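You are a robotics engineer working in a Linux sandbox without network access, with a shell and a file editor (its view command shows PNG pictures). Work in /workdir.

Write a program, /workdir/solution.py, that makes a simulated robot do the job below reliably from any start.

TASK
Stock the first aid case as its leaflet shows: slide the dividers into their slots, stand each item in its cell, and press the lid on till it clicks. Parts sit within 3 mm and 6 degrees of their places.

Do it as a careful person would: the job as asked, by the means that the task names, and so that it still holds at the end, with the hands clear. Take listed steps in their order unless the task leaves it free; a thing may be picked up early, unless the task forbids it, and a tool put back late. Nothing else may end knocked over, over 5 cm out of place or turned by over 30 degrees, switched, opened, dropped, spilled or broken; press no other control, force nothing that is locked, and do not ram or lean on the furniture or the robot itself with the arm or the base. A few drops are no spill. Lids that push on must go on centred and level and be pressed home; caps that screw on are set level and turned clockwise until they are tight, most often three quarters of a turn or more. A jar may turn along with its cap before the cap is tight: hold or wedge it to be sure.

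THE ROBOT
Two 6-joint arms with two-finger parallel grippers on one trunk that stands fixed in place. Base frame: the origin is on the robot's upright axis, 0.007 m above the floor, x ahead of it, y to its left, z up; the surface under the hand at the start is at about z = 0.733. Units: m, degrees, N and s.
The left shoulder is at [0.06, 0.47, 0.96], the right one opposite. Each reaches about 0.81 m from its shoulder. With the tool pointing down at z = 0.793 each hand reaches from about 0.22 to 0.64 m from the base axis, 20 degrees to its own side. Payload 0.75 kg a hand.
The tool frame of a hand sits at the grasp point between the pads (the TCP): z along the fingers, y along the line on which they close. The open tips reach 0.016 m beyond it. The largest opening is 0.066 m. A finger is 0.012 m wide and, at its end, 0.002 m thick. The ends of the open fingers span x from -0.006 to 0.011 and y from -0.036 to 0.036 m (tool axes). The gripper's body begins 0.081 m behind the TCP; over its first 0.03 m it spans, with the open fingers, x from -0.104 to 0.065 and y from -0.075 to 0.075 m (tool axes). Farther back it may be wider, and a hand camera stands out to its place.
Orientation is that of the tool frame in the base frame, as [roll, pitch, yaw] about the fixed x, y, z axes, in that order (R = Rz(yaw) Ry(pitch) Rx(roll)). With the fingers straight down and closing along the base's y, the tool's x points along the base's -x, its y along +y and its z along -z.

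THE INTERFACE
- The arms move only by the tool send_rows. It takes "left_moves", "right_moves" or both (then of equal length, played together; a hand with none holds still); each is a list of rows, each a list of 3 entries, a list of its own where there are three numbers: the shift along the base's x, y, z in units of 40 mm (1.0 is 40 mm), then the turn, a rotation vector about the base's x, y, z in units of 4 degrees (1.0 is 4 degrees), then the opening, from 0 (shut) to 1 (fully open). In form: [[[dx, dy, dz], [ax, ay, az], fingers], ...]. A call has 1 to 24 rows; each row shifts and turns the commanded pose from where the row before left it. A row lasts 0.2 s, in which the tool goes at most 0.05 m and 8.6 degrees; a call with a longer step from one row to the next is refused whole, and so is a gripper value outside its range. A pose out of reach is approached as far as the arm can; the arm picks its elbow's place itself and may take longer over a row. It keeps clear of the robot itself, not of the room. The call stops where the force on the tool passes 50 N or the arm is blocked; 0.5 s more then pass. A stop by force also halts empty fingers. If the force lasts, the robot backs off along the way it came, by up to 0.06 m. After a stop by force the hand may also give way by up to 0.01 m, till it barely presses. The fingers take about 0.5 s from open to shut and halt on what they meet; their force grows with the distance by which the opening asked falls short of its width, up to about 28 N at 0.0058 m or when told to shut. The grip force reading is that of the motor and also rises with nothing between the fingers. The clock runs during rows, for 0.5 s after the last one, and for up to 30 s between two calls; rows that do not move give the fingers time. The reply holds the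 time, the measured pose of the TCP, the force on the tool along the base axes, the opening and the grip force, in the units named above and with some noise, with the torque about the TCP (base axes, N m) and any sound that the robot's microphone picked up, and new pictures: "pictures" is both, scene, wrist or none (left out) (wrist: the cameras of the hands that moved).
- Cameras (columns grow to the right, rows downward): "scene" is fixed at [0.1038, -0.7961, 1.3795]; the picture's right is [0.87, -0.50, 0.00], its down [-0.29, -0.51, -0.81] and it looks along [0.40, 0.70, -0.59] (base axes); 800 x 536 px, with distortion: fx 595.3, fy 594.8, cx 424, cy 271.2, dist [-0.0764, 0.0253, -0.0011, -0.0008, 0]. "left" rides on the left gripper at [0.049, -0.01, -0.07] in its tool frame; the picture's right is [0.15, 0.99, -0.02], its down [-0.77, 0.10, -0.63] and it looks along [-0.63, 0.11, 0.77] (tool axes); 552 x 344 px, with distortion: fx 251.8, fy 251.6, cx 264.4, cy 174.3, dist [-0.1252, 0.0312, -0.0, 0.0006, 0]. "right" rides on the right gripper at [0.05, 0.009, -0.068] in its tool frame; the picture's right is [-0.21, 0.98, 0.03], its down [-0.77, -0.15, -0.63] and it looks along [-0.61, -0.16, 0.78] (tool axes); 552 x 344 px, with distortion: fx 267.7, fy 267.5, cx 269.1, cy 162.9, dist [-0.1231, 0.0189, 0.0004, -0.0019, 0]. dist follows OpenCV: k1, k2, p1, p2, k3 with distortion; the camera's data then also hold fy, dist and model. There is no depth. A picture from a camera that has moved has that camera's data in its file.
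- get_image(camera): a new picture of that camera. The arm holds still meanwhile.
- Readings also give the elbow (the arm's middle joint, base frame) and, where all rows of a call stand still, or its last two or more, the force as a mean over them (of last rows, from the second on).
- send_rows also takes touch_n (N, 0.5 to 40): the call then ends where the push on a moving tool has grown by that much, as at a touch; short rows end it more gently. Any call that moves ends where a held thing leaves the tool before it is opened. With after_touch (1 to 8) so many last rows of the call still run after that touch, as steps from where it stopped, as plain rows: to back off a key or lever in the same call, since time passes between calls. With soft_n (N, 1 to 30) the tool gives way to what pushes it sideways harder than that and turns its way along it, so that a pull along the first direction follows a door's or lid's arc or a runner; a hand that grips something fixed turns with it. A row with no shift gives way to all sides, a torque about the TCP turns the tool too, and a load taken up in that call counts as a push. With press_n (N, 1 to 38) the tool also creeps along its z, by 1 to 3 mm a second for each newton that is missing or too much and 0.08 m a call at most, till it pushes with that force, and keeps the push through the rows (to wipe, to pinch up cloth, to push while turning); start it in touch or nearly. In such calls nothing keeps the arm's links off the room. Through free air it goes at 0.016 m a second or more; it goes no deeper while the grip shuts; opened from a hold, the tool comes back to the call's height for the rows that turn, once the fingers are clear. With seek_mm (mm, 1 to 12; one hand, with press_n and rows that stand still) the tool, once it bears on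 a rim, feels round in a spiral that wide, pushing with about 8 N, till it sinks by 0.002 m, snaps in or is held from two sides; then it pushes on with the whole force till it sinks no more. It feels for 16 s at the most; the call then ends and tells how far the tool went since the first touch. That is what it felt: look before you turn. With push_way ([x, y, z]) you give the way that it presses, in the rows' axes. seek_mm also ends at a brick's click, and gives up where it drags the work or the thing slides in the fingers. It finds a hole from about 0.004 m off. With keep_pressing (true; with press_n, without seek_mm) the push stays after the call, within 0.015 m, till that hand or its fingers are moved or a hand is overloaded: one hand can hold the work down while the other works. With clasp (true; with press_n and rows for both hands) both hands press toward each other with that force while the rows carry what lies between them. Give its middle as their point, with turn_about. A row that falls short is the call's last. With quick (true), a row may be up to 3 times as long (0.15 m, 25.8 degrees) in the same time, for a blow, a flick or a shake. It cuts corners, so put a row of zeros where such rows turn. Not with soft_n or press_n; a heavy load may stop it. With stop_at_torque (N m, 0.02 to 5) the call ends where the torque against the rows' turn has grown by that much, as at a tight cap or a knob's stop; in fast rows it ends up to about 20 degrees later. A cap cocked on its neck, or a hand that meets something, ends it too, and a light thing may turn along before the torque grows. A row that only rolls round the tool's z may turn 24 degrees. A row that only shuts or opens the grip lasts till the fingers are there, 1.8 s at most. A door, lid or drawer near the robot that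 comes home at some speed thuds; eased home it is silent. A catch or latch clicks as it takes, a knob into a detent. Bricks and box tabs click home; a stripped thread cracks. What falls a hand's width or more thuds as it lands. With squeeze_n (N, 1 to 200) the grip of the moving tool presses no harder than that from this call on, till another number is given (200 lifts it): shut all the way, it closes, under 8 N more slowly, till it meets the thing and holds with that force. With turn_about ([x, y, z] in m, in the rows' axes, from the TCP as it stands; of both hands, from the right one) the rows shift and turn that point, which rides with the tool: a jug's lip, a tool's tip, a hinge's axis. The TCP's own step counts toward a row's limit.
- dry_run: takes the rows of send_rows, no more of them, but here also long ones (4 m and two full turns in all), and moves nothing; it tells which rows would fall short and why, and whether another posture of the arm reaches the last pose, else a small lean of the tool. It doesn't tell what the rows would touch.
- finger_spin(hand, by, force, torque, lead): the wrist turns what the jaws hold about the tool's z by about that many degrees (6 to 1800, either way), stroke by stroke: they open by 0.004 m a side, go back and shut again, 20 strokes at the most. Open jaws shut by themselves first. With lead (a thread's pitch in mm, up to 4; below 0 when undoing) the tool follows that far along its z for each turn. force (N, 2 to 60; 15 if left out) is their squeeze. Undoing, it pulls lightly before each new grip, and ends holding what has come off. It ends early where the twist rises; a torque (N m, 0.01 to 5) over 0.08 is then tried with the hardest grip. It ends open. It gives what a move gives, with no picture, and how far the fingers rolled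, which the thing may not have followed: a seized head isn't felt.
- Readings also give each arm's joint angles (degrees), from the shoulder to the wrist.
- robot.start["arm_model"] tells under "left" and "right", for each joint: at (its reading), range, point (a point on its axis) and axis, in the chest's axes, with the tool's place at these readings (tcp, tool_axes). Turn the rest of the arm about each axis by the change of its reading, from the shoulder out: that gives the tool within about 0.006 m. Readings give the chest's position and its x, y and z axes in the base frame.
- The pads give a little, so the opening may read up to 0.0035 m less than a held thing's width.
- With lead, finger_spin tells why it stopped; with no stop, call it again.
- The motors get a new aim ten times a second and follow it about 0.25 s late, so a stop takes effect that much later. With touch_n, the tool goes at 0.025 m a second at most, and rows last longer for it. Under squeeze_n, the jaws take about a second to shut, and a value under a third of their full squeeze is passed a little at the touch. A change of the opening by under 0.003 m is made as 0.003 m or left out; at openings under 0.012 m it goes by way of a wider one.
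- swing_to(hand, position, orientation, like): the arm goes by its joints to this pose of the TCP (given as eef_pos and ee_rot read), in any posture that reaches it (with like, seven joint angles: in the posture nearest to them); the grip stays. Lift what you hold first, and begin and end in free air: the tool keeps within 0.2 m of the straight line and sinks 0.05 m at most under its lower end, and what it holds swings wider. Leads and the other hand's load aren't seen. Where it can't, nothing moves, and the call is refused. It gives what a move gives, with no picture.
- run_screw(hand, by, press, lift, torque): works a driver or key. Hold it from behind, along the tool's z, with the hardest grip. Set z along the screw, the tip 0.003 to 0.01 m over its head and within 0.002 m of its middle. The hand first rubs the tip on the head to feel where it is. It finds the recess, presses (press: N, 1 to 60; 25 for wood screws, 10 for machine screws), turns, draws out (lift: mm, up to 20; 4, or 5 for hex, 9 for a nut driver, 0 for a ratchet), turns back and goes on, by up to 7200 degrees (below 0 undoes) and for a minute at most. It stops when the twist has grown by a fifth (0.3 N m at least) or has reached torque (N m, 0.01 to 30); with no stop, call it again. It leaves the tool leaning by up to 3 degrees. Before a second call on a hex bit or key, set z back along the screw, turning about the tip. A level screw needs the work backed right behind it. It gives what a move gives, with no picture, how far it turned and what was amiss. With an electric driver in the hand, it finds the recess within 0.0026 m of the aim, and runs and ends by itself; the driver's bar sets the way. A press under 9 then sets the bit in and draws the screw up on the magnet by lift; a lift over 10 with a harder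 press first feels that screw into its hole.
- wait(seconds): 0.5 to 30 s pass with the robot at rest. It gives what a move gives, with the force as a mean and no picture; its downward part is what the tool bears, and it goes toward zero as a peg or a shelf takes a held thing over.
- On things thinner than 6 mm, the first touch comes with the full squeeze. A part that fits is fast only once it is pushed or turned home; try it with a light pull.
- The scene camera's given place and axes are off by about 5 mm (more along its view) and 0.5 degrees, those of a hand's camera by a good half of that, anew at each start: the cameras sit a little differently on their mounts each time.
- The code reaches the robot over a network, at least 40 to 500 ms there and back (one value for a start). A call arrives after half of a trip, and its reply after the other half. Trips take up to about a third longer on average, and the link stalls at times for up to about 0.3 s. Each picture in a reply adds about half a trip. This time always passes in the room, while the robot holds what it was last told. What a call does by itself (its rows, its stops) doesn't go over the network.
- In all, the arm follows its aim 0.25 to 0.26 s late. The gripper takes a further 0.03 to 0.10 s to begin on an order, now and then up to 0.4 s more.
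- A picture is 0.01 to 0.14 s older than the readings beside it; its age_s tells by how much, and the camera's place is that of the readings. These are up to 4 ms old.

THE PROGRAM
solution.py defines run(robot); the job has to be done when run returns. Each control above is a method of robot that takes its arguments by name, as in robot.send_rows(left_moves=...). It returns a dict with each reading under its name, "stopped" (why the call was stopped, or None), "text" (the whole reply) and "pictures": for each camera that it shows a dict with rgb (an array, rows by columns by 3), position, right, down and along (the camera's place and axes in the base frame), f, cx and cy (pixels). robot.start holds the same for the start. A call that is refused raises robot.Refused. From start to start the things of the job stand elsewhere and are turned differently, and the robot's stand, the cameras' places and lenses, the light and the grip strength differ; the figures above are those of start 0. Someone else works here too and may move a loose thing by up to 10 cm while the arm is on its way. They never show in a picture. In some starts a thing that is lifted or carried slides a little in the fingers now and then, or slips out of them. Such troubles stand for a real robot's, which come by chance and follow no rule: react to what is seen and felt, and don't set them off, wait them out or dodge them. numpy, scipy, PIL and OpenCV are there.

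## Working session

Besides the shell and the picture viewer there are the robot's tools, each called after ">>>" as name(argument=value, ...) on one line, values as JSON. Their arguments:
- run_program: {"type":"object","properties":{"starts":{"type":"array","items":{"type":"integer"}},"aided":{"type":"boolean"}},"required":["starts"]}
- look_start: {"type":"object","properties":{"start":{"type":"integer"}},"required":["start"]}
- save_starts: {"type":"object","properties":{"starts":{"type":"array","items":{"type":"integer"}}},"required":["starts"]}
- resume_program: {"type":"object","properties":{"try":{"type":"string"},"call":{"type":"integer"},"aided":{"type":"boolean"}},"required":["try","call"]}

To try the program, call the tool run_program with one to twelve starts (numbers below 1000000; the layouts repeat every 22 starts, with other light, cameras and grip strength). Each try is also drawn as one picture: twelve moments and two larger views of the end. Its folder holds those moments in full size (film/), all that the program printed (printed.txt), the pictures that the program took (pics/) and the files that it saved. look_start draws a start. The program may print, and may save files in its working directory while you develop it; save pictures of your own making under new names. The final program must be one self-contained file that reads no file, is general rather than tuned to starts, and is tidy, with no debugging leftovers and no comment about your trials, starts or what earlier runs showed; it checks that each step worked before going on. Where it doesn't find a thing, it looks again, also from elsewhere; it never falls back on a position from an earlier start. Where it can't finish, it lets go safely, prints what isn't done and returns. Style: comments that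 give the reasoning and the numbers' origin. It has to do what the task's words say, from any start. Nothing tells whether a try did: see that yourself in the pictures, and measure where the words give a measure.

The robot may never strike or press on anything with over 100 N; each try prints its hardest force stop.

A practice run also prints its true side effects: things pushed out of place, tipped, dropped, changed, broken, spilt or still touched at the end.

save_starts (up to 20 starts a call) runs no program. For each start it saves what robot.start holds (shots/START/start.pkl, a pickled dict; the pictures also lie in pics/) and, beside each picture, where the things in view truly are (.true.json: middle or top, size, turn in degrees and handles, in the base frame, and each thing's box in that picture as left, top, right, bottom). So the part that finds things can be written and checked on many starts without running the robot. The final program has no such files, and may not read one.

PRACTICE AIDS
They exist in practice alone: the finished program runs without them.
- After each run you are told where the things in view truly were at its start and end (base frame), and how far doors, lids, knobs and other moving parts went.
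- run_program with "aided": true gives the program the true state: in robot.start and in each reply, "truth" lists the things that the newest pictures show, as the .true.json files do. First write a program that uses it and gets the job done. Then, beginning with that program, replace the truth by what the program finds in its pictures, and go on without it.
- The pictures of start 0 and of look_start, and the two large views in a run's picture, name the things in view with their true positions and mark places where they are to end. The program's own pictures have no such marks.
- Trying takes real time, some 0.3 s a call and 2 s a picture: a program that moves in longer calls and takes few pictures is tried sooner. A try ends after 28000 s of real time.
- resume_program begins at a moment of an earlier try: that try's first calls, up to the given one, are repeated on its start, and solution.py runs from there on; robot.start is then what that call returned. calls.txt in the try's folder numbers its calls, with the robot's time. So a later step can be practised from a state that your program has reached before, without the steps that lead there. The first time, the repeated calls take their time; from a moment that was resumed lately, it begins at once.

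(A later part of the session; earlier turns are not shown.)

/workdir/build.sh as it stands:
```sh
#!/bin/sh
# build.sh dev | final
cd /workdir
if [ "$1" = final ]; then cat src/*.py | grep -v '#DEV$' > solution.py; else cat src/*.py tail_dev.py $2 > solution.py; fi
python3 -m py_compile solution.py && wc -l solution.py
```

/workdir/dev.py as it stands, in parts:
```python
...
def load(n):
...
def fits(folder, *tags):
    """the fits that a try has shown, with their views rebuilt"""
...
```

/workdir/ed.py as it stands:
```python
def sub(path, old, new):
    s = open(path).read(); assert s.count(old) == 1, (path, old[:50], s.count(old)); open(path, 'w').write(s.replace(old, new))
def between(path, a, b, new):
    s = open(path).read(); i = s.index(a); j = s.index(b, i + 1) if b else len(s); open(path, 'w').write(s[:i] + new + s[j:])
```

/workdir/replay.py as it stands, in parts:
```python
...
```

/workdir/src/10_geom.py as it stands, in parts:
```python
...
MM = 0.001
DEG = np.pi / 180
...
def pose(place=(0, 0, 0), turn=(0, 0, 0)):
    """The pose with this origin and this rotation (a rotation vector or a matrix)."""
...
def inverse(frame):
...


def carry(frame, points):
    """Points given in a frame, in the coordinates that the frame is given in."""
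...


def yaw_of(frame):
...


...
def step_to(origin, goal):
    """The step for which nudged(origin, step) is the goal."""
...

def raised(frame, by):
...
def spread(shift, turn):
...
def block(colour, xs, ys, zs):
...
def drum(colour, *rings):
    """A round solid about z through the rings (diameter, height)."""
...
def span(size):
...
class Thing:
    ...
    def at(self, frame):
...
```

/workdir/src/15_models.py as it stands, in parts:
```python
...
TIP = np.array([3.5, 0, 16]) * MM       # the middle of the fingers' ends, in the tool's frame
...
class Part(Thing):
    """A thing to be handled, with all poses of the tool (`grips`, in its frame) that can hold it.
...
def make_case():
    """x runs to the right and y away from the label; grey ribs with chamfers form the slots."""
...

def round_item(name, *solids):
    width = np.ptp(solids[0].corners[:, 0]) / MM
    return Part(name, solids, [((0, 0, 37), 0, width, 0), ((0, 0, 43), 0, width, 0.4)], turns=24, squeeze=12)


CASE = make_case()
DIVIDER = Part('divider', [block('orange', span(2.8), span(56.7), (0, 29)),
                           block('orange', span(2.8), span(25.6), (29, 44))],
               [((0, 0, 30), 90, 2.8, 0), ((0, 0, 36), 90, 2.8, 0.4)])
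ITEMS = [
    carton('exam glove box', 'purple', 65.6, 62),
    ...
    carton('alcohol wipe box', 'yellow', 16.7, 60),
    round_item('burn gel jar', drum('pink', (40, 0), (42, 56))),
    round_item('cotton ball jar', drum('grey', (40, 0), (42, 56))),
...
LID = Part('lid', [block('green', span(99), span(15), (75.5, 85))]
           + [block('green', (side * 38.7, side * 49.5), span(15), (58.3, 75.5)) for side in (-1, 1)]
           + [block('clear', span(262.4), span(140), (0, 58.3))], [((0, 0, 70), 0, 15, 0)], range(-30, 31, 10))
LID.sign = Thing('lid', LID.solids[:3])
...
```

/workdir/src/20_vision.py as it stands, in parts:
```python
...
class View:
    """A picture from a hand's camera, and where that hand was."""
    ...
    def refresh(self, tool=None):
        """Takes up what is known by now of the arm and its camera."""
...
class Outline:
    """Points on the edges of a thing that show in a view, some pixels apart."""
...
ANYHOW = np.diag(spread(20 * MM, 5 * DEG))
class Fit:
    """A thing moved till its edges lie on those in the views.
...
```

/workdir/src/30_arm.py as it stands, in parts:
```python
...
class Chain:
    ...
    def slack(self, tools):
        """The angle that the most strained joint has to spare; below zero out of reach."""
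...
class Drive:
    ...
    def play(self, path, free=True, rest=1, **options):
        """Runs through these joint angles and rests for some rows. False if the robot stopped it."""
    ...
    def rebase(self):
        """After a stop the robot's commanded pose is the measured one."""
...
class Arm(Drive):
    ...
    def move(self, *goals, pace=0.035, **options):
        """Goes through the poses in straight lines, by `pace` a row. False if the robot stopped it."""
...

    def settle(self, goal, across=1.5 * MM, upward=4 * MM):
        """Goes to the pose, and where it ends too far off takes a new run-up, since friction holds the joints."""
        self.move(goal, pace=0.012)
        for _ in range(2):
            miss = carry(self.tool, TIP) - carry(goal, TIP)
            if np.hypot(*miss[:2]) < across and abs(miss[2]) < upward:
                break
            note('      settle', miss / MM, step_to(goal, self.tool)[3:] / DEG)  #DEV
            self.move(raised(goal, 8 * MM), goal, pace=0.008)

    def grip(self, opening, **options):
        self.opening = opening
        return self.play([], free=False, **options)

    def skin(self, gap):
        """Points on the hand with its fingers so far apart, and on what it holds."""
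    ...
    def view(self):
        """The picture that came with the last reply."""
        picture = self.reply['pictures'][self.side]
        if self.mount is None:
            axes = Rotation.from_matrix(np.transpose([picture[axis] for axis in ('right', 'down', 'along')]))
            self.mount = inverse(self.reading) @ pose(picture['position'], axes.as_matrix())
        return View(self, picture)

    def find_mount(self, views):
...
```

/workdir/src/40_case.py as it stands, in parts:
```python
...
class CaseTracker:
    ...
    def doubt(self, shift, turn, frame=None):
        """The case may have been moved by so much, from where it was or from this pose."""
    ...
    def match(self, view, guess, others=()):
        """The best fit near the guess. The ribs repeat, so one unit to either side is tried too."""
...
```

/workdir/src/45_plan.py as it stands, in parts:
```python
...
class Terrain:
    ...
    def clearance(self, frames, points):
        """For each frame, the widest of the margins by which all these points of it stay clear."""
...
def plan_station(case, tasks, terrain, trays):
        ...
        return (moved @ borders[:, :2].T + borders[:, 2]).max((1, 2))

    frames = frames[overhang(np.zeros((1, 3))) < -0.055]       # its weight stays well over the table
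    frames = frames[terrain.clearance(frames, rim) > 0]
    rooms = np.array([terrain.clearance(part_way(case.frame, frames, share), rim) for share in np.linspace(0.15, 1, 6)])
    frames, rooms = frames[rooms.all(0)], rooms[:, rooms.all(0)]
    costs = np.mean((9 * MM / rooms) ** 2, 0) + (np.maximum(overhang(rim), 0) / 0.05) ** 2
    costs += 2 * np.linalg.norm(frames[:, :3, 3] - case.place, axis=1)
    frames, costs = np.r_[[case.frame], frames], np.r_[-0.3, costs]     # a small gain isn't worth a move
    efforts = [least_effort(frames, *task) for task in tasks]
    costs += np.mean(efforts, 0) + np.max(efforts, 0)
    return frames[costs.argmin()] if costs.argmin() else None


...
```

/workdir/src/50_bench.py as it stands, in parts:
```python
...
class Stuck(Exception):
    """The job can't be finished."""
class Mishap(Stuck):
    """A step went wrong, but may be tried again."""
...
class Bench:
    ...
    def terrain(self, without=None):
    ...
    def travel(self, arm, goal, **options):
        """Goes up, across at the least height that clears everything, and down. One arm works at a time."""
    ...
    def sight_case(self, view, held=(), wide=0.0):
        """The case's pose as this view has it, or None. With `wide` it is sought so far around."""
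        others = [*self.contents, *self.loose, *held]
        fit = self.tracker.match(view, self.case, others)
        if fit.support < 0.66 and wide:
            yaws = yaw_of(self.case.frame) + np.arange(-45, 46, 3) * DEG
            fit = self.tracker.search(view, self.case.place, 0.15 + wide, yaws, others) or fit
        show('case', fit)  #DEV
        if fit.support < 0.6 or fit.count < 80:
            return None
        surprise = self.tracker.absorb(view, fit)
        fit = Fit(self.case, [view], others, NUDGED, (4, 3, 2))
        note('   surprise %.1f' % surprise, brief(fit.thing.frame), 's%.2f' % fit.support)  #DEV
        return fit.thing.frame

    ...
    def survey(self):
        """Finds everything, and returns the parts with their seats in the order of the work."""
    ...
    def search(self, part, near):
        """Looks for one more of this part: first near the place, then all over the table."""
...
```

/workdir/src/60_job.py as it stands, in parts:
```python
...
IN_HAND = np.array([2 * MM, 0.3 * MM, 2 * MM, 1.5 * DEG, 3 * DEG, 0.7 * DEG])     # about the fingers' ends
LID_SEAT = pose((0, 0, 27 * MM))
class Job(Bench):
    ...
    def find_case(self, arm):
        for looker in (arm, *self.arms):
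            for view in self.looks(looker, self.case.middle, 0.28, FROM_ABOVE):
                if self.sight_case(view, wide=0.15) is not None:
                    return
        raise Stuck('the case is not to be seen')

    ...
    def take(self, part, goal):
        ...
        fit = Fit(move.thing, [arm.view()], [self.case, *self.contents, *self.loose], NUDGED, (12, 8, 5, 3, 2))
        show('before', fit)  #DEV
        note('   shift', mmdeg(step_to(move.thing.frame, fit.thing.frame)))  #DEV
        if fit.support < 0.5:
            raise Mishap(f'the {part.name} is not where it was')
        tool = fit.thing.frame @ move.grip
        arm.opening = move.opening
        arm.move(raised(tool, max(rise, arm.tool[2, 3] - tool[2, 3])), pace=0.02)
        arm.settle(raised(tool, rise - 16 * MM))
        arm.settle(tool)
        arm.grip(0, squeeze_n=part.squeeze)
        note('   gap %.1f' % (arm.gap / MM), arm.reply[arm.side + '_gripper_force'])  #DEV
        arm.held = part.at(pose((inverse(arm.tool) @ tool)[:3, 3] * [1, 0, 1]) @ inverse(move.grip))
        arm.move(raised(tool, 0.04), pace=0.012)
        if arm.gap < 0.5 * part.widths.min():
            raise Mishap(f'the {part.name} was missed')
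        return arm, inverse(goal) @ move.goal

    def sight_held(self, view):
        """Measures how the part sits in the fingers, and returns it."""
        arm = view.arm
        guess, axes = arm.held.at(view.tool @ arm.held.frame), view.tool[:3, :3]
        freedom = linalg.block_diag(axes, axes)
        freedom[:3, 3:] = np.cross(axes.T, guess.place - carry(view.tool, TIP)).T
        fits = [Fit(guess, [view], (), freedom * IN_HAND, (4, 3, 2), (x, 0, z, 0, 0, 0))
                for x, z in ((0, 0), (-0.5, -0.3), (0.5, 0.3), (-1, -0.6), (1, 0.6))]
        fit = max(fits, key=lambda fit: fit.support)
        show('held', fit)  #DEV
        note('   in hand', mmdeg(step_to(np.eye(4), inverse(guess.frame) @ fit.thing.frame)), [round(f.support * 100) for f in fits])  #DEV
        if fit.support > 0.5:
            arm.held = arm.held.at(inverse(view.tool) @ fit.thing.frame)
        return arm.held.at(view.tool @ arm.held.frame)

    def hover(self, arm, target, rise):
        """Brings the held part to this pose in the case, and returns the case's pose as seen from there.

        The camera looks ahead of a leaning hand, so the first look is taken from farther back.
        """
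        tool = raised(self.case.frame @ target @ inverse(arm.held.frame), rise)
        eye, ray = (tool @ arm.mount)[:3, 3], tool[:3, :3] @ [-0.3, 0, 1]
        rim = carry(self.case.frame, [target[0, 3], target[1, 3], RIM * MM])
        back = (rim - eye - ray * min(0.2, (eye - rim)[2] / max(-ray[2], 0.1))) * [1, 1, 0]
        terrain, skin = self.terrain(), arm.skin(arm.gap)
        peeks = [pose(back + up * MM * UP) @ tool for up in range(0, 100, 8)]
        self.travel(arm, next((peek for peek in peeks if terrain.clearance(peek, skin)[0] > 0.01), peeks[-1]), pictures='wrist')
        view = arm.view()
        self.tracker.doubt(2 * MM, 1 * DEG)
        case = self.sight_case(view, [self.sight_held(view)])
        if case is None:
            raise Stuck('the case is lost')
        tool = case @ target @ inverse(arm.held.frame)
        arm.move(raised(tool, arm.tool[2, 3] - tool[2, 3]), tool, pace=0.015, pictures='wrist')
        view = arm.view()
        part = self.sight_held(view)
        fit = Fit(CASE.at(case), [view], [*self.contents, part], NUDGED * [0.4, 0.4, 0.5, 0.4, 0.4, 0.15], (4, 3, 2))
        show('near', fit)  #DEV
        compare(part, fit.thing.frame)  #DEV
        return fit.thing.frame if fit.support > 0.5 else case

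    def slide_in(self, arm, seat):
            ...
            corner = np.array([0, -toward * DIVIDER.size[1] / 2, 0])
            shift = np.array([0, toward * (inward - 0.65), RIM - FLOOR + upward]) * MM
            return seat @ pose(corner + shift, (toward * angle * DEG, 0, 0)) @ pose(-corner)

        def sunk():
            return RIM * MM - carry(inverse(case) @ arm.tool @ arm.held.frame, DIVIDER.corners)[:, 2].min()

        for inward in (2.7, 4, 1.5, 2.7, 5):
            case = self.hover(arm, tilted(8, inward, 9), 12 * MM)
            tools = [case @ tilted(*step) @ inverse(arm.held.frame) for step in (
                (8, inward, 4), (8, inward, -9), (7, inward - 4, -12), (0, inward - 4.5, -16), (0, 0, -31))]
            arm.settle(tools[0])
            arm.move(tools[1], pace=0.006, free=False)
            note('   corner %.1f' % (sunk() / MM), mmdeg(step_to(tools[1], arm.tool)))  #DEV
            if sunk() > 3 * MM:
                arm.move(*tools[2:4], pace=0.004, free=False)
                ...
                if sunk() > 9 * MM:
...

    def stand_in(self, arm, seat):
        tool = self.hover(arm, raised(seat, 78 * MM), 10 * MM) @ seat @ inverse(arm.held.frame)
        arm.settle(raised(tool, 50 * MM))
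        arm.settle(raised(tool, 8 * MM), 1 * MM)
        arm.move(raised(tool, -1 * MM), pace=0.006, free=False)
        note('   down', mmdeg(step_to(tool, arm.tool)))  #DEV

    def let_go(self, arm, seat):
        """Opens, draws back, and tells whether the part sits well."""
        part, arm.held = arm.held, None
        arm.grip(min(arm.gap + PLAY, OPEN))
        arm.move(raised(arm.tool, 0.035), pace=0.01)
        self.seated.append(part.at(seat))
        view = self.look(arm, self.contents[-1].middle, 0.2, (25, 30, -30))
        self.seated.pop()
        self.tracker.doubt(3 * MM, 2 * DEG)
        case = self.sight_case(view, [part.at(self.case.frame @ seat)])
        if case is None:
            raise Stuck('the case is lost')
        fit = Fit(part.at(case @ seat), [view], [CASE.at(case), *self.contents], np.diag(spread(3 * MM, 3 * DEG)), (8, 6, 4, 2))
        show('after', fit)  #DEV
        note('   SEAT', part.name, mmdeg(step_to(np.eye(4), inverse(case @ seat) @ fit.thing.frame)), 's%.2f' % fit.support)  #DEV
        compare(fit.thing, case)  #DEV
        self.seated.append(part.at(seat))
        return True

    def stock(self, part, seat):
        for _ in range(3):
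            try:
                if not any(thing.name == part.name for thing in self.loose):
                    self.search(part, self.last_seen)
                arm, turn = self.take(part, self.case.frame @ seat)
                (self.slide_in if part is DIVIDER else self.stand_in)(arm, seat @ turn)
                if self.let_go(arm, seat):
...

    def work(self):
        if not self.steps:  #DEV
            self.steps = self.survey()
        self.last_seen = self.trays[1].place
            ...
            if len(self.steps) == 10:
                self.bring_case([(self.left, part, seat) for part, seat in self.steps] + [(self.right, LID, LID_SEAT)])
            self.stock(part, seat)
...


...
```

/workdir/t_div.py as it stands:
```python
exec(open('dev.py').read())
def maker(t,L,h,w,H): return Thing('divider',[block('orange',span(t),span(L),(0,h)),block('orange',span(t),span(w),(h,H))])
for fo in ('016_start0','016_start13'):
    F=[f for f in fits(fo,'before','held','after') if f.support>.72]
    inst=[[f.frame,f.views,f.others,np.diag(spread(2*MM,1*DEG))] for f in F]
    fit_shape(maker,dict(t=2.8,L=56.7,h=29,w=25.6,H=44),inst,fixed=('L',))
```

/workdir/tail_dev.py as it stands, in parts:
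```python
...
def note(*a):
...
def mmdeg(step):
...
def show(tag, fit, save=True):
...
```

View /workdir/v/a.png

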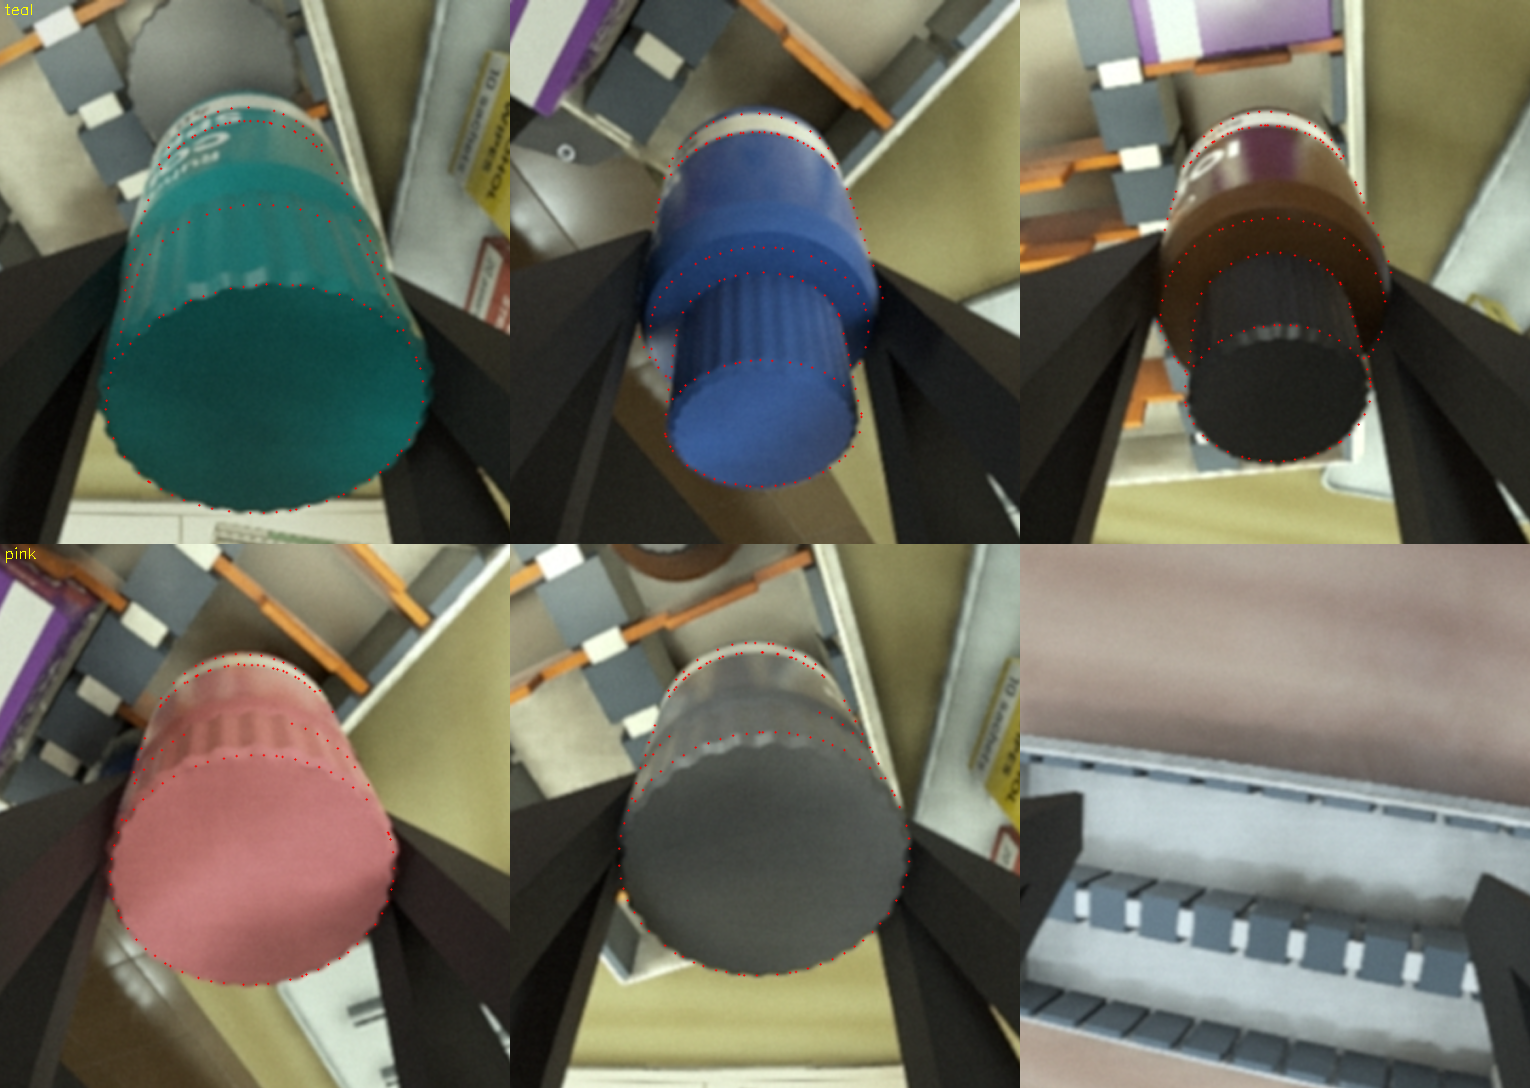

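```bash
cd /workdir && export OMP_NUM_THREADS=1 OPENBLAS_NUM_THREADS=1 && sed -i "s/for fo in ('016_start0','016_start13')/for fo in ('017_start0','017_start13')/" t_div.py && python3 t_div.py 2>&1 | tail -3 && python3 - <<'EOF'
from ed import *
between('src/15_models.py', "def round_item(", "CASE = make_case()", '''def round_item(name, colour, width, band, top, *cap):
    """The label has a white `band` between these heights; `top` gives the body's upper rings."""
    solids = [drum(colour, (width, band[1]), *top), drum('label', (width, band[0]), (width, band[1])),
              drum(colour, (width - 8 * bool(cap), 0), (width - 3 * bool(cap), band[0])), *cap]
    return Part(name, solids, [((0, 0, 37), 0, width, 0), ((0, 0, 43), 0, width, 0.4)], turns=24, squeeze=14)


''')
between('src/15_models.py', "    round_item('burn gel jar'", "]\nLID", '''    round_item('burn gel jar', 'pink', 42.3, (6, 14), [(42.3, 40), (41, 42)], drum('pink', (41.8, 42), (41.8, 55.7))),
    round_item('cotton ball jar', 'grey', 42.3, (6, 14), [(42.3, 41), (41, 43)], drum('grey', (41.8, 43), (41.8, 55.7))),
    round_item('elastic bandage', 'beige', 41.6, (20.3, 34.8), [(41.6, 55)]),
    round_item('cold spray can', 'teal', 40, (6.5, 16.8), [(40, 49), (37, 53)], drum('teal', (38, 53), (38, 72.2))),
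    round_item('eye wash bottle', 'blue', 39.6, (5.5, 15.6), [(39.6, 45.6), (33.6, 50.2)],
               drum('blue', (25.6, 50.2), (25.6, 67.9))),
    round_item('iodine bottle', 'brown', 38.6, (6.1, 16.3), [(38.6, 46.8), (34, 52.6)],
               drum('black', (23.7, 52.6), (23.7, 69.9))),
''')
sub('src/15_models.py', "[((0, 0, 70), 0, 15, 0)]", "[((0, 0, 68), 0, 15, 0)]")
sub('src/30_arm.py', "        return View(self, picture)\n", "        self.last_view = View(self, picture)\n        return self.last_view\n")
between('src/30_arm.py', "    def settle(", "    def grip(", '''    def miss(self, goal):
        """How far the fingers' ends are from where the pose has them: across, and upward."""
        x, y, z = carry(self.tool, TIP) - carry(goal, TIP)
        return np.array([np.hypot(x, y), z])

    def feel(self, *goals, pace=0.008):
        """A move that may meet something; the soft arm then stays behind, and the answer is False."""
        moved = self.move(*goals, pace=pace, free=False)
        note('      feel', mmdeg(step_to(goals[-1], self.tool)))  #DEV
        return moved and np.all(self.miss(goals[-1]) < 6 * MM)

    def settle(self, goal, across, upward=3 * MM):
        """Where the arm has stopped too far off it takes new run-ups, since friction holds the joints."""
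        for _ in range(4):
            if np.all(np.abs(self.miss(goal)) < (across, upward)):
                break
            self.move(raised(goal, 8 * MM), goal, pace=0.008)
            note('      settle', mmdeg(step_to(goal, self.tool)))  #DEV

''')
between('src/50_bench.py', "        fit = self.tracker.match(view, self.case, others)", "        surprise = self.tracker", '''        fit = self.tracker.match(view, self.case, others) if wide else Fit(self.case, [view], others, ANYHOW, (8, 6, 4, 2))
        if fit.support < 0.66 and wide:
            yaws = yaw_of(self.case.frame) + np.arange(-45, 46, 3) * DEG
            fit = self.tracker.search(view, self.case.place, 0.15 + wide, yaws, others) or fit
        show('case', fit)  #DEV
        if fit.support < (0.6 if wide else 0.53) or fit.count < 80:
            return None
''')
between('src/60_job.py', "        arm.settle(raised(tool, rise - 16 * MM))", "        arm.grip(0, squeeze_n=part", '''        arm.move(raised(tool, rise - 16 * MM), pace=0.012)
        arm.settle(raised(tool, rise - 16 * MM), 2 * MM, 4 * MM)
        if not arm.feel(tool):
            arm.move(raised(tool, rise), free=False)
            raise Mishap(f'the fingers met something at the {part.name}')
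        arm.settle(tool, 2 * MM)
''')
between('src/60_job.py', "        fits = [Fit(guess, [view], (), freedom * IN_HAND", "        fit = max(fits", '''        fits = [Fit(guess, [view], (), freedom * IN_HAND, (4, 3, 2), (x, 0, 0.6 * x, 0, turn, 0))
                for x in (0, -0.6, 0.6) for turn in (0, -0.7, 0.7)]
        fits.append(Fit(guess, [view], (), freedom * IN_HAND, (14, 10, 6, 4, 2)))
''')
between('src/60_job.py', "    def hover(", "        view = arm.view()\n        self.tracker.doubt(2", '''    def vantage(self, arm, tool):
        """A pose near this one, turned alike, from which much of the case shows past the hand and its load."""
        steps = np.linspace(-1, 1, 7) * (0.09 + arm.held.size[1] * 0.6)
        shifts = np.array(list(itertools.product(steps, steps, (0.012, 0.05))))
        tools = np.array([pose(shift) @ tool for shift in shifts])
        usable = (arm.chain.slack(tools) > 0) & (self.terrain().clearance(tools, arm.skin(arm.gap)) > 0.01)
        view, best = copy.copy(arm.last_view), (np.inf, raised(tool, 0.012))
        view.gap = arm.gap
        for cost, tool in sorted(zip(np.sum((shifts[usable] / 0.15) ** 2, 1), tools[usable]), key=lambda entry: entry[0]):
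            if cost + 0.2 < best[0]:
                view.refresh(tool)
                outline = Outline(view, self.case, [*self.contents, arm.held.at(tool @ arm.held.frame)])
                best = min(best, (cost + 150 / (outline.count + 1), tool), key=lambda entry: entry[0])
        return best[1]

    def hover(self, arm, target):
        """Brings the held part to this pose in the case, and returns the case's pose as seen from there."""
        self.travel(arm, self.vantage(arm, self.case.frame @ target @ inverse(arm.held.frame)), pictures='wrist')
''')
sub('src/60_job.py', """        if case is None:
            raise Stuck('the case is lost')
        tool = case @ target""", """        if case is None:
            note('CASE NOT SEEN')  #DEV
            self.find_case(self.arms[arm is self.left])
            case = self.case.frame
        tool = case @ target""")
sub('src/60_job.py', "        arm.move(raised(tool, arm.tool[2, 3] - tool[2, 3]), tool, pace=0.015, pictures='wrist')\n", "        self.travel(arm, tool, pace=0.02, pictures='wrist')\n")
sub('src/60_job.py', "        for looker in (arm, *self.arms):\n", "        for looker in (other for other in (arm, *self.arms) if not other.held):\n")
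sub('src/60_job.py', "tilted(8, inward, 9), 12 * MM)", "tilted(8, inward, 9))")
sub('src/60_job.py', "            arm.settle(tools[0])\n", "            arm.move(tools[0], pace=0.01)\n            arm.settle(tools[0], 1.5 * MM, 4 * MM)\n")
between('src/60_job.py', "    def stand_in(", "    def let_go(", '''    def stand_in(self, arm, seat):
        for _ in range(3):
            tool = self.hover(arm, raised(seat, 80 * MM)) @ seat @ inverse(arm.held.frame)
            arm.move(raised(tool, 76 * MM), pace=0.012)
            if all(arm.feel(raised(tool, height * MM)) for height in (54, 35, 19, 1.5)):
                arm.settle(raised(tool, 1.5 * MM), 1 * MM, 2 * MM)
                return
            arm.move(raised(tool, 90 * MM), pace=0.012, free=False)
        raise Stuck(f'the {arm.held.name} does not go into its cell')

    def put_on(self, arm, seat):
        def tilted(share, outward, upward):
            corner = np.array([0.128, 0.067, 0])
            return seat @ pose(corner + np.array([outward, outward, 9 + upward]) * MM, share * DEG * np.array([-3, 1.6, 0])) @ pose(-corner)

        case = self.hover(arm, raised(seat, 62 * MM))
        tools = [case @ tilted(*step) @ inverse(arm.held.frame) for step in (
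            (0, 0, 48), (0, 0, 25), (1, 2.5, 5), (1, 2.5, -10), (1, -1.5, -11), (0, -1, -11), (0, 0, -13))]
        arm.move(tools[0], pace=0.012)
        for tool in tools[1:]:
            arm.feel(tool, pace=0.005)
            note('   lid', mmdeg(step_to(np.eye(4), inverse(case @ seat) @ arm.tool @ arm.held.frame)), arm.reply[arm.side + '_force'])  #DEV
        for _ in range(2):
            arm.play([], free=False, rest=12, press_n=36, push_way=[0, 0, -1], pictures='both')
            note('   press', mmdeg(step_to(np.eye(4), inverse(case @ seat) @ arm.tool @ arm.held.frame)), arm.reply[arm.side + '_force'])  #DEV
        arm.rebase()
        arm.play([], free=False, rest=3)
        note('   rest', mmdeg(step_to(np.eye(4), inverse(case @ seat) @ arm.tool @ arm.held.frame)), arm.reply[arm.side + '_force'])  #DEV

''')
sub('src/60_job.py', "(self.slide_in if part is DIVIDER else self.stand_in)(arm", "{DIVIDER: self.slide_in, LID: self.put_on}.get(part, self.stand_in)(arm")
sub('src/60_job.py', "self.steps = self.survey()", "self.steps = self.survey() + [(LID, LID_SEAT)]")
sub('src/60_job.py', "== 18:", "== 19:")
sub('src/60_job.py', "== 10:", "== 11:")
sub('src/60_job.py', "for part, seat in self.steps] + [(self.right", "for part, seat in self.steps[:-1]] + [(self.right")
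sub('src/60_job.py', "np.diag(spread(3 * MM, 3 * DEG)), (8, 6, 4, 2))", "np.diag([3 * MM, 3 * MM, 0.7 * MM, DEG, DEG, 3 * DEG]), (6, 4, 3, 2))")
sub('src/45_plan.py', "np.r_[-0.3, costs]", "np.r_[-0.6, costs]")
EOF
cat > sm.py <<'EOF'
"""short digest of tries' logs"""
import sys, re, glob
for pat in sys.argv[1:]:
  for f in sorted(glob.glob(f'/workdir/runs/{pat}*/log.txt'), key=lambda f: int(f.split('start')[1].split('/')[0])):
    print('==', f.split('/')[-2]); line = ''
    for l in open(f):
        w = l.split(); t = re.sub(r'\s+', ' ', l.strip()).replace('[ ', '[')
        if len(w) < 2: continue
        k = w[1]
        if k == 'take':
            print(line); m = re.match(r'(\d+) take (.*) (left|right) .* cost (\S+) .*axis \[(.*)\]', t); import math
            line = '%s %s %s c%s L%.0f' % (m[1], m[2][:9], m[3][0], m[4], math.degrees(math.acos(min(1, -float(m[5].split()[2]) / 100))))
        elif k == 'fit' and w[2] in ('before', 'held', 'case', 'near') and line: line += ' %s%s' % (w[2][0], w[-3][3:]) + ('/' + w[-1][1:] if w[2] in ('case', 'near') else '')
        elif k in ('corner', 'half'): line += ' %s' % w[2]
        elif k == 'SEAT': line += ' SEAT' + t[t.index('['):]
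        elif k in ('MISHAP', 'TEXT', 'STOPPED', 'CASE', 'slide', 'lid', 'press', 'rest') or k == 'missing' and w[2] != '[]' or 'Error' in l: print(line) if line else 0; line = ''; print('  ' + t[:200])
    print(line)
EOF
./build.sh dev
```

```text
46 support 0.69 {'t': 2.88, 'L': 56.7, 'h': 28.1, 'w': 25.13, 'H': 42.89} [0.02 0.21 0.07 0.24]
8 support 0.88 {'t': 2.95, 'L': 56.7, 'h': 28.22, 'w': 25.32, 'H': 43.32} [0.04 0.36 0.21 0.41]
1638 solution.py
```

```bash
cd /workdir && python3 - <<'EOF'
from ed import *
between('src/15_models.py', "DIVIDER = Part(", "ITEMS = [", '''DIVIDER = Part('divider', [block('orange', span(2.9), span(57), (0, 28.6)),
                           block('orange', span(2.9), span(25.4), (28.6, 43.7))],
               [((0, 0, 30), 90, 2.9, 0), ((0, 0, 36), 90, 2.9, 0.4)])
''')
EOF
./build.sh dev
```

```text
1638 solution.py
```

>>> run_program(starts=[0,13,5,7], aided=true)

```text
start 0: the program ran to its end; ended at 803 s after 332 calls; force stops 0; side effects: none; picture: runs/018_start0/film.png
truly, at the start (base frame, m): first aid case middle [0.492, 0.014, 0.751], turned -85.0 degrees; case divider middle [0.328, -0.207, 0.759], turned -82.0 degrees; case divider middle [0.338, -0.269, 0.759], turned 93.0 degrees; case divider middle [0.34, -0.345, 0.759], turned 95.0 degrees; case divider middle [0.345, -0.409, 0.759], turned -87.0 degrees; case divider middle [0.397, -0.212, 0.759], turned 95.0 degrees; case divider middle [0.409, -0.285, 0.759], turned 99.0 degrees; case divider middle [0.382, -0.327, 0.759], turned 91.0 degrees; case divider middle [0.413, -0.404, 0.759], turned 95.0 degrees; eye wash bottle middle [0.325, 0.208, 0.77], turned -135.0 degrees; burn gel jar middle [0.336, 0.39, 0.764],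 turned 94.0 degrees; bandage strip box middle [0.482, 0.225, 0.769], turned -83.0 degrees; gauze pad box middle [0.456, 0.418, 0.765], turned -165.0 degrees; elastic bandage middle [0.407, 0.246, 0.764]; exam glove box middle [0.476, 0.319, 0.767], turned 62.0 degrees; iodine bottle middle [0.388, 0.347, 0.771], turned -101.0 degrees
truly, at the end (base frame, m): first aid case middle [0.395, 0.038, 0.751], turned 27.0 degrees; case divider middle [0.389, -0.004, 0.761], turned 27.0 degrees; case divider middle [0.38, 0.07, 0.761], turned -153.0 degrees; case divider middle [0.345, -0.028, 0.761], turned 27.0 degrees; case divider middle [0.469, 0.115, 0.761], turned -153.0 degrees; case divider middle [0.425, 0.092, 0.761], turned -153.0 degrees; eye wash bottle middle [0.323, -0.039, 0.773], turned -92.0 degrees; burn gel jar middle [0.368, -0.016, 0.767], turned 110.0 degrees; bandage strip box middle [0.4, 0.001, 0.772], turned 27.0 degrees; gauze pad box middle [0.444, 0.025, 0.768], turned 27.0 degrees; elastic bandage middle [0.409, 0.245, 0.763]; exam glove box middle [0.301, 0.03, 0.77], turned 27.0 degrees; iodine bottle middle [0.359, 0.058, 0.774], turned -104.0 degrees; cotton ball jar middle [0.403, 0.081, 0.767], turned 120.0 degrees; cold spray can middle [0.448, 0.103, 0.775], turned 45.0 degrees; alcohol wipe box middle [0.48, 0.121, 0.769], turned 28.0 degrees
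Not done: the elastic bandage is not to be found.
calls 332 cpu 81

start 13: the program ran to its end; ended at 445 s after 149 calls; force stops 0; side effects: none; picture: runs/018_start13/film.png
truly, at the start (base frame, m): first aid case middle [0.492, 0.231, 0.758], turned -68.0 degrees; case divider middle [0.379, -0.034, 0.765], turned 112.0 degrees; case divider middle [0.363, -0.071, 0.765], turned 103.0 degrees; case divider middle [0.372, -0.132, 0.765], turned 95.0 degrees; case divider middle [0.407, -0.194, 0.765], turned 79.0 degrees; case divider middle [0.425, -0.004, 0.765], turned 88.0 degrees; case divider middle [0.449, -0.093, 0.765], turned 101.0 degrees; case divider middle [0.464, -0.154, 0.765], turned 111.0 degrees; case divider middle [0.454, -0.228, 0.765], turned -90.0 degrees; eye wash bottle middle [0.279, 0.474, 0.777], turned -136.0 degrees; burn gel jar middle [0.262, 0.57, 0.771], turned -137.0 degrees; bandage strip box middle [0.403, 0.398, 0.776], turned 104.0 degrees; gauze pad box middle [0.437, 0.487, 0.772], turned 8.0 degrees; elastic bandage middle [0.371, 0.471, 0.771]; exam glove box middle [0.424, 0.604, 0.774], turned 95.0 degrees; iodine bottle middle [0.33, 0.578, 0.778], turned 101.0 degrees
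truly, at the end (base frame, m): first aid case middle [0.333, 0.152, 0.758], turned -24.0 degrees; case divider middle [0.384, -0.054, 0.749], turned 103.0 degrees; case divider middle [0.365, -0.086, 0.753], turned 98.0 degrees; case divider middle [0.439, 0.144, 0.767], turned 156.0 degrees; case divider middle [0.393, 0.164, 0.767], turned 156.0 degrees; case divider middle [0.302, 0.204, 0.767], turned -24.0 degrees; case divider middle [0.348, 0.185, 0.767], turned 156.0 degrees; case divider middle [0.251, 0.152, 0.767], turned 156.0 degrees; case divider middle [0.296, 0.131, 0.767], turned -24.0 degrees; eye wash bottle middle [0.279, 0.474, 0.777], turned -136.0 degrees; burn gel jar middle [0.262, 0.57, 0.771], turned -137.0 degrees; bandage strip box middle [0.403, 0.398, 0.776], turned 104.0 degrees; gauze pad box middle [0.437, 0.487, 0.772], turned 8.0 degrees; elastic bandage middle [0.371, 0.471, 0.771]; exam glove box middle [0.424, 0.604, 0.774], turned 95.0 degrees; iodine bottle middle [0.33, 0.578, 0.778], turned 101.0 degrees
Not done: the divider is not to be found.
calls 149 cpu 69

start 5: the program ran to its end; ended at 903 s after 341 calls; force stops 0; side effects: none; picture: runs/018_start5/film.png
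truly, at the start (base frame, m): first aid case middle [0.589, -0.019, 0.76], turned -103.0 degrees; case divider middle [0.376, -0.16, 0.768], turned 73.0 degrees; case divider middle [0.361, -0.253, 0.768], turned 67.0 degrees; case divider middle [0.327, -0.321, 0.768], turned 62.0 degrees; case divider middle [0.311, -0.34, 0.768], turned 66.0 degrees; case divider middle [0.454, -0.193, 0.768], turned 63.0 degrees; case divider middle [0.408, -0.237, 0.768], turned 87.0 degrees; case divider middle [0.417, -0.303, 0.768], turned 78.0 degrees; case divider middle [0.375, -0.369, 0.768], turned 80.0 degrees; eye wash bottle middle [0.527, 0.411, 0.78], turned 34.0 degrees; burn gel jar middle [0.516, 0.359, 0.774], turned -78.0 degrees; bandage strip box middle [0.57, 0.213, 0.779], turned 81.0 degrees; gauze pad box middle [0.662, 0.381, 0.775], turned 77.0 degrees; elastic bandage middle [0.488, 0.25, 0.773]; exam glove box middle [0.663, 0.299, 0.777], turned -18.0 degrees; iodine bottle middle [0.594, 0.437, 0.781], turned -174.0 degrees
truly, at the end (base frame, m): first aid case middle [0.4, 0.069, 0.76], turned 68.0 degrees; case divider middle [0.387, 0.129, 0.77], turned -112.0 degrees; case divider middle [0.405, 0.175, 0.77], turned -112.0 degrees; case divider middle [0.433, 0.056, 0.77], turned -112.0 degrees; case divider middle [0.461, 0.126, 0.77], turned -113.0 degrees; case divider middle [0.404, -0.013, 0.77], turned -111.0 degrees; case divider middle [0.368, 0.083, 0.77], turned -112.0 degrees; case divider middle [0.423, 0.033, 0.77], turned -112.0 degrees; eye wash bottle middle [0.395, -0.036, 0.782], turned 41.0 degrees; burn gel jar middle [0.414, 0.011, 0.776], turned -146.0 degrees; bandage strip box middle [0.429, 0.045, 0.781],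 turned 68.0 degrees; gauze pad box middle [0.448, 0.091, 0.777], turned -112.0 degrees; elastic bandage middle [0.487, 0.253, 0.772]; exam glove box middle [0.335, 0.001, 0.779], turned -112.0 degrees; iodine bottle middle [0.359, 0.059, 0.783], turned 87.0 degrees; cotton ball jar middle [0.378, 0.105, 0.776], turned 132.0 degrees
Not done: the elastic bandage would not go into its place.
calls 341 cpu 77

start 7: the program ran to its end; ended at 868 s after 346 calls; force stops 0; side effects: none; picture: runs/018_start7/film.png
truly, at the start (base frame, m): first aid case middle [0.487, 0.11, 0.757], turned -78.0 degrees; case divider middle [0.34, -0.137, 0.765], turned 98.0 degrees; case divider middle [0.349, -0.2, 0.765], turned 98.0 degrees; case divider middle [0.366, -0.248, 0.765], turned 110.0 degrees; case divider middle [0.363, -0.35, 0.765], turned 80.0 degrees; case divider middle [0.412, -0.116, 0.765], turned 92.0 degrees; case divider middle [0.419, -0.173, 0.765], turned -90.0 degrees; case divider middle [0.422, -0.263, 0.765], turned 96.0 degrees; case divider middle [0.442, -0.302, 0.765], turned -87.0 degrees; eye wash bottle middle [0.294, 0.307, 0.777], turned 8.0 degrees; burn gel jar middle [0.276, 0.503, 0.771], turned 50.0 degrees; bandage strip box middle [0.48, 0.311, 0.776], turned 105.0 degrees; gauze pad box middle [0.461, 0.381, 0.772], turned -157.0 degrees; elastic bandage middle [0.303, 0.398, 0.77]; exam glove box middle [0.45, 0.499, 0.774], turned 61.0 degrees; iodine bottle middle [0.357, 0.515, 0.778], turned -106.0 degrees
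truly, at the end (base frame, m): first aid case middle [0.374, 0.069, 0.757], turned 47.0 degrees; case divider middle [0.418, 0.166, 0.767], turned -133.0 degrees; case divider middle [0.349, -0.009, 0.767], turned -133.0 degrees; case divider middle [0.35, 0.093, 0.767], turned -133.0 degrees; case divider middle [0.384, 0.13, 0.767], turned 47.0 degrees; case divider middle [0.383, 0.028, 0.767], turned 47.0 degrees; eye wash bottle middle [0.332, -0.025, 0.779], turned -66.0 degrees; burn gel jar middle [0.365, 0.008, 0.773], turned -63.0 degrees; bandage strip box middle [0.392, 0.035, 0.778], turned 46.0 degrees; gauze pad box middle [0.425, 0.073, 0.774], turned 47.0 degrees; elastic bandage middle [0.303, 0.399, 0.77]; exam glove box middle [0.29, 0.029, 0.776], turned -133.0 degrees; iodine bottle middle [0.332, 0.075, 0.78], turned 133.0 degrees; cotton ball jar middle [0.366, 0.113, 0.773], turned 25.0 degrees; cold spray can middle [0.399, 0.148, 0.781], turned -166.0 degrees; alcohol wipe box middle [0.425, 0.175, 0.775], turned 47.0 degrees
Not done: the elastic bandage is not to be found.
calls 346 cpu 82
```

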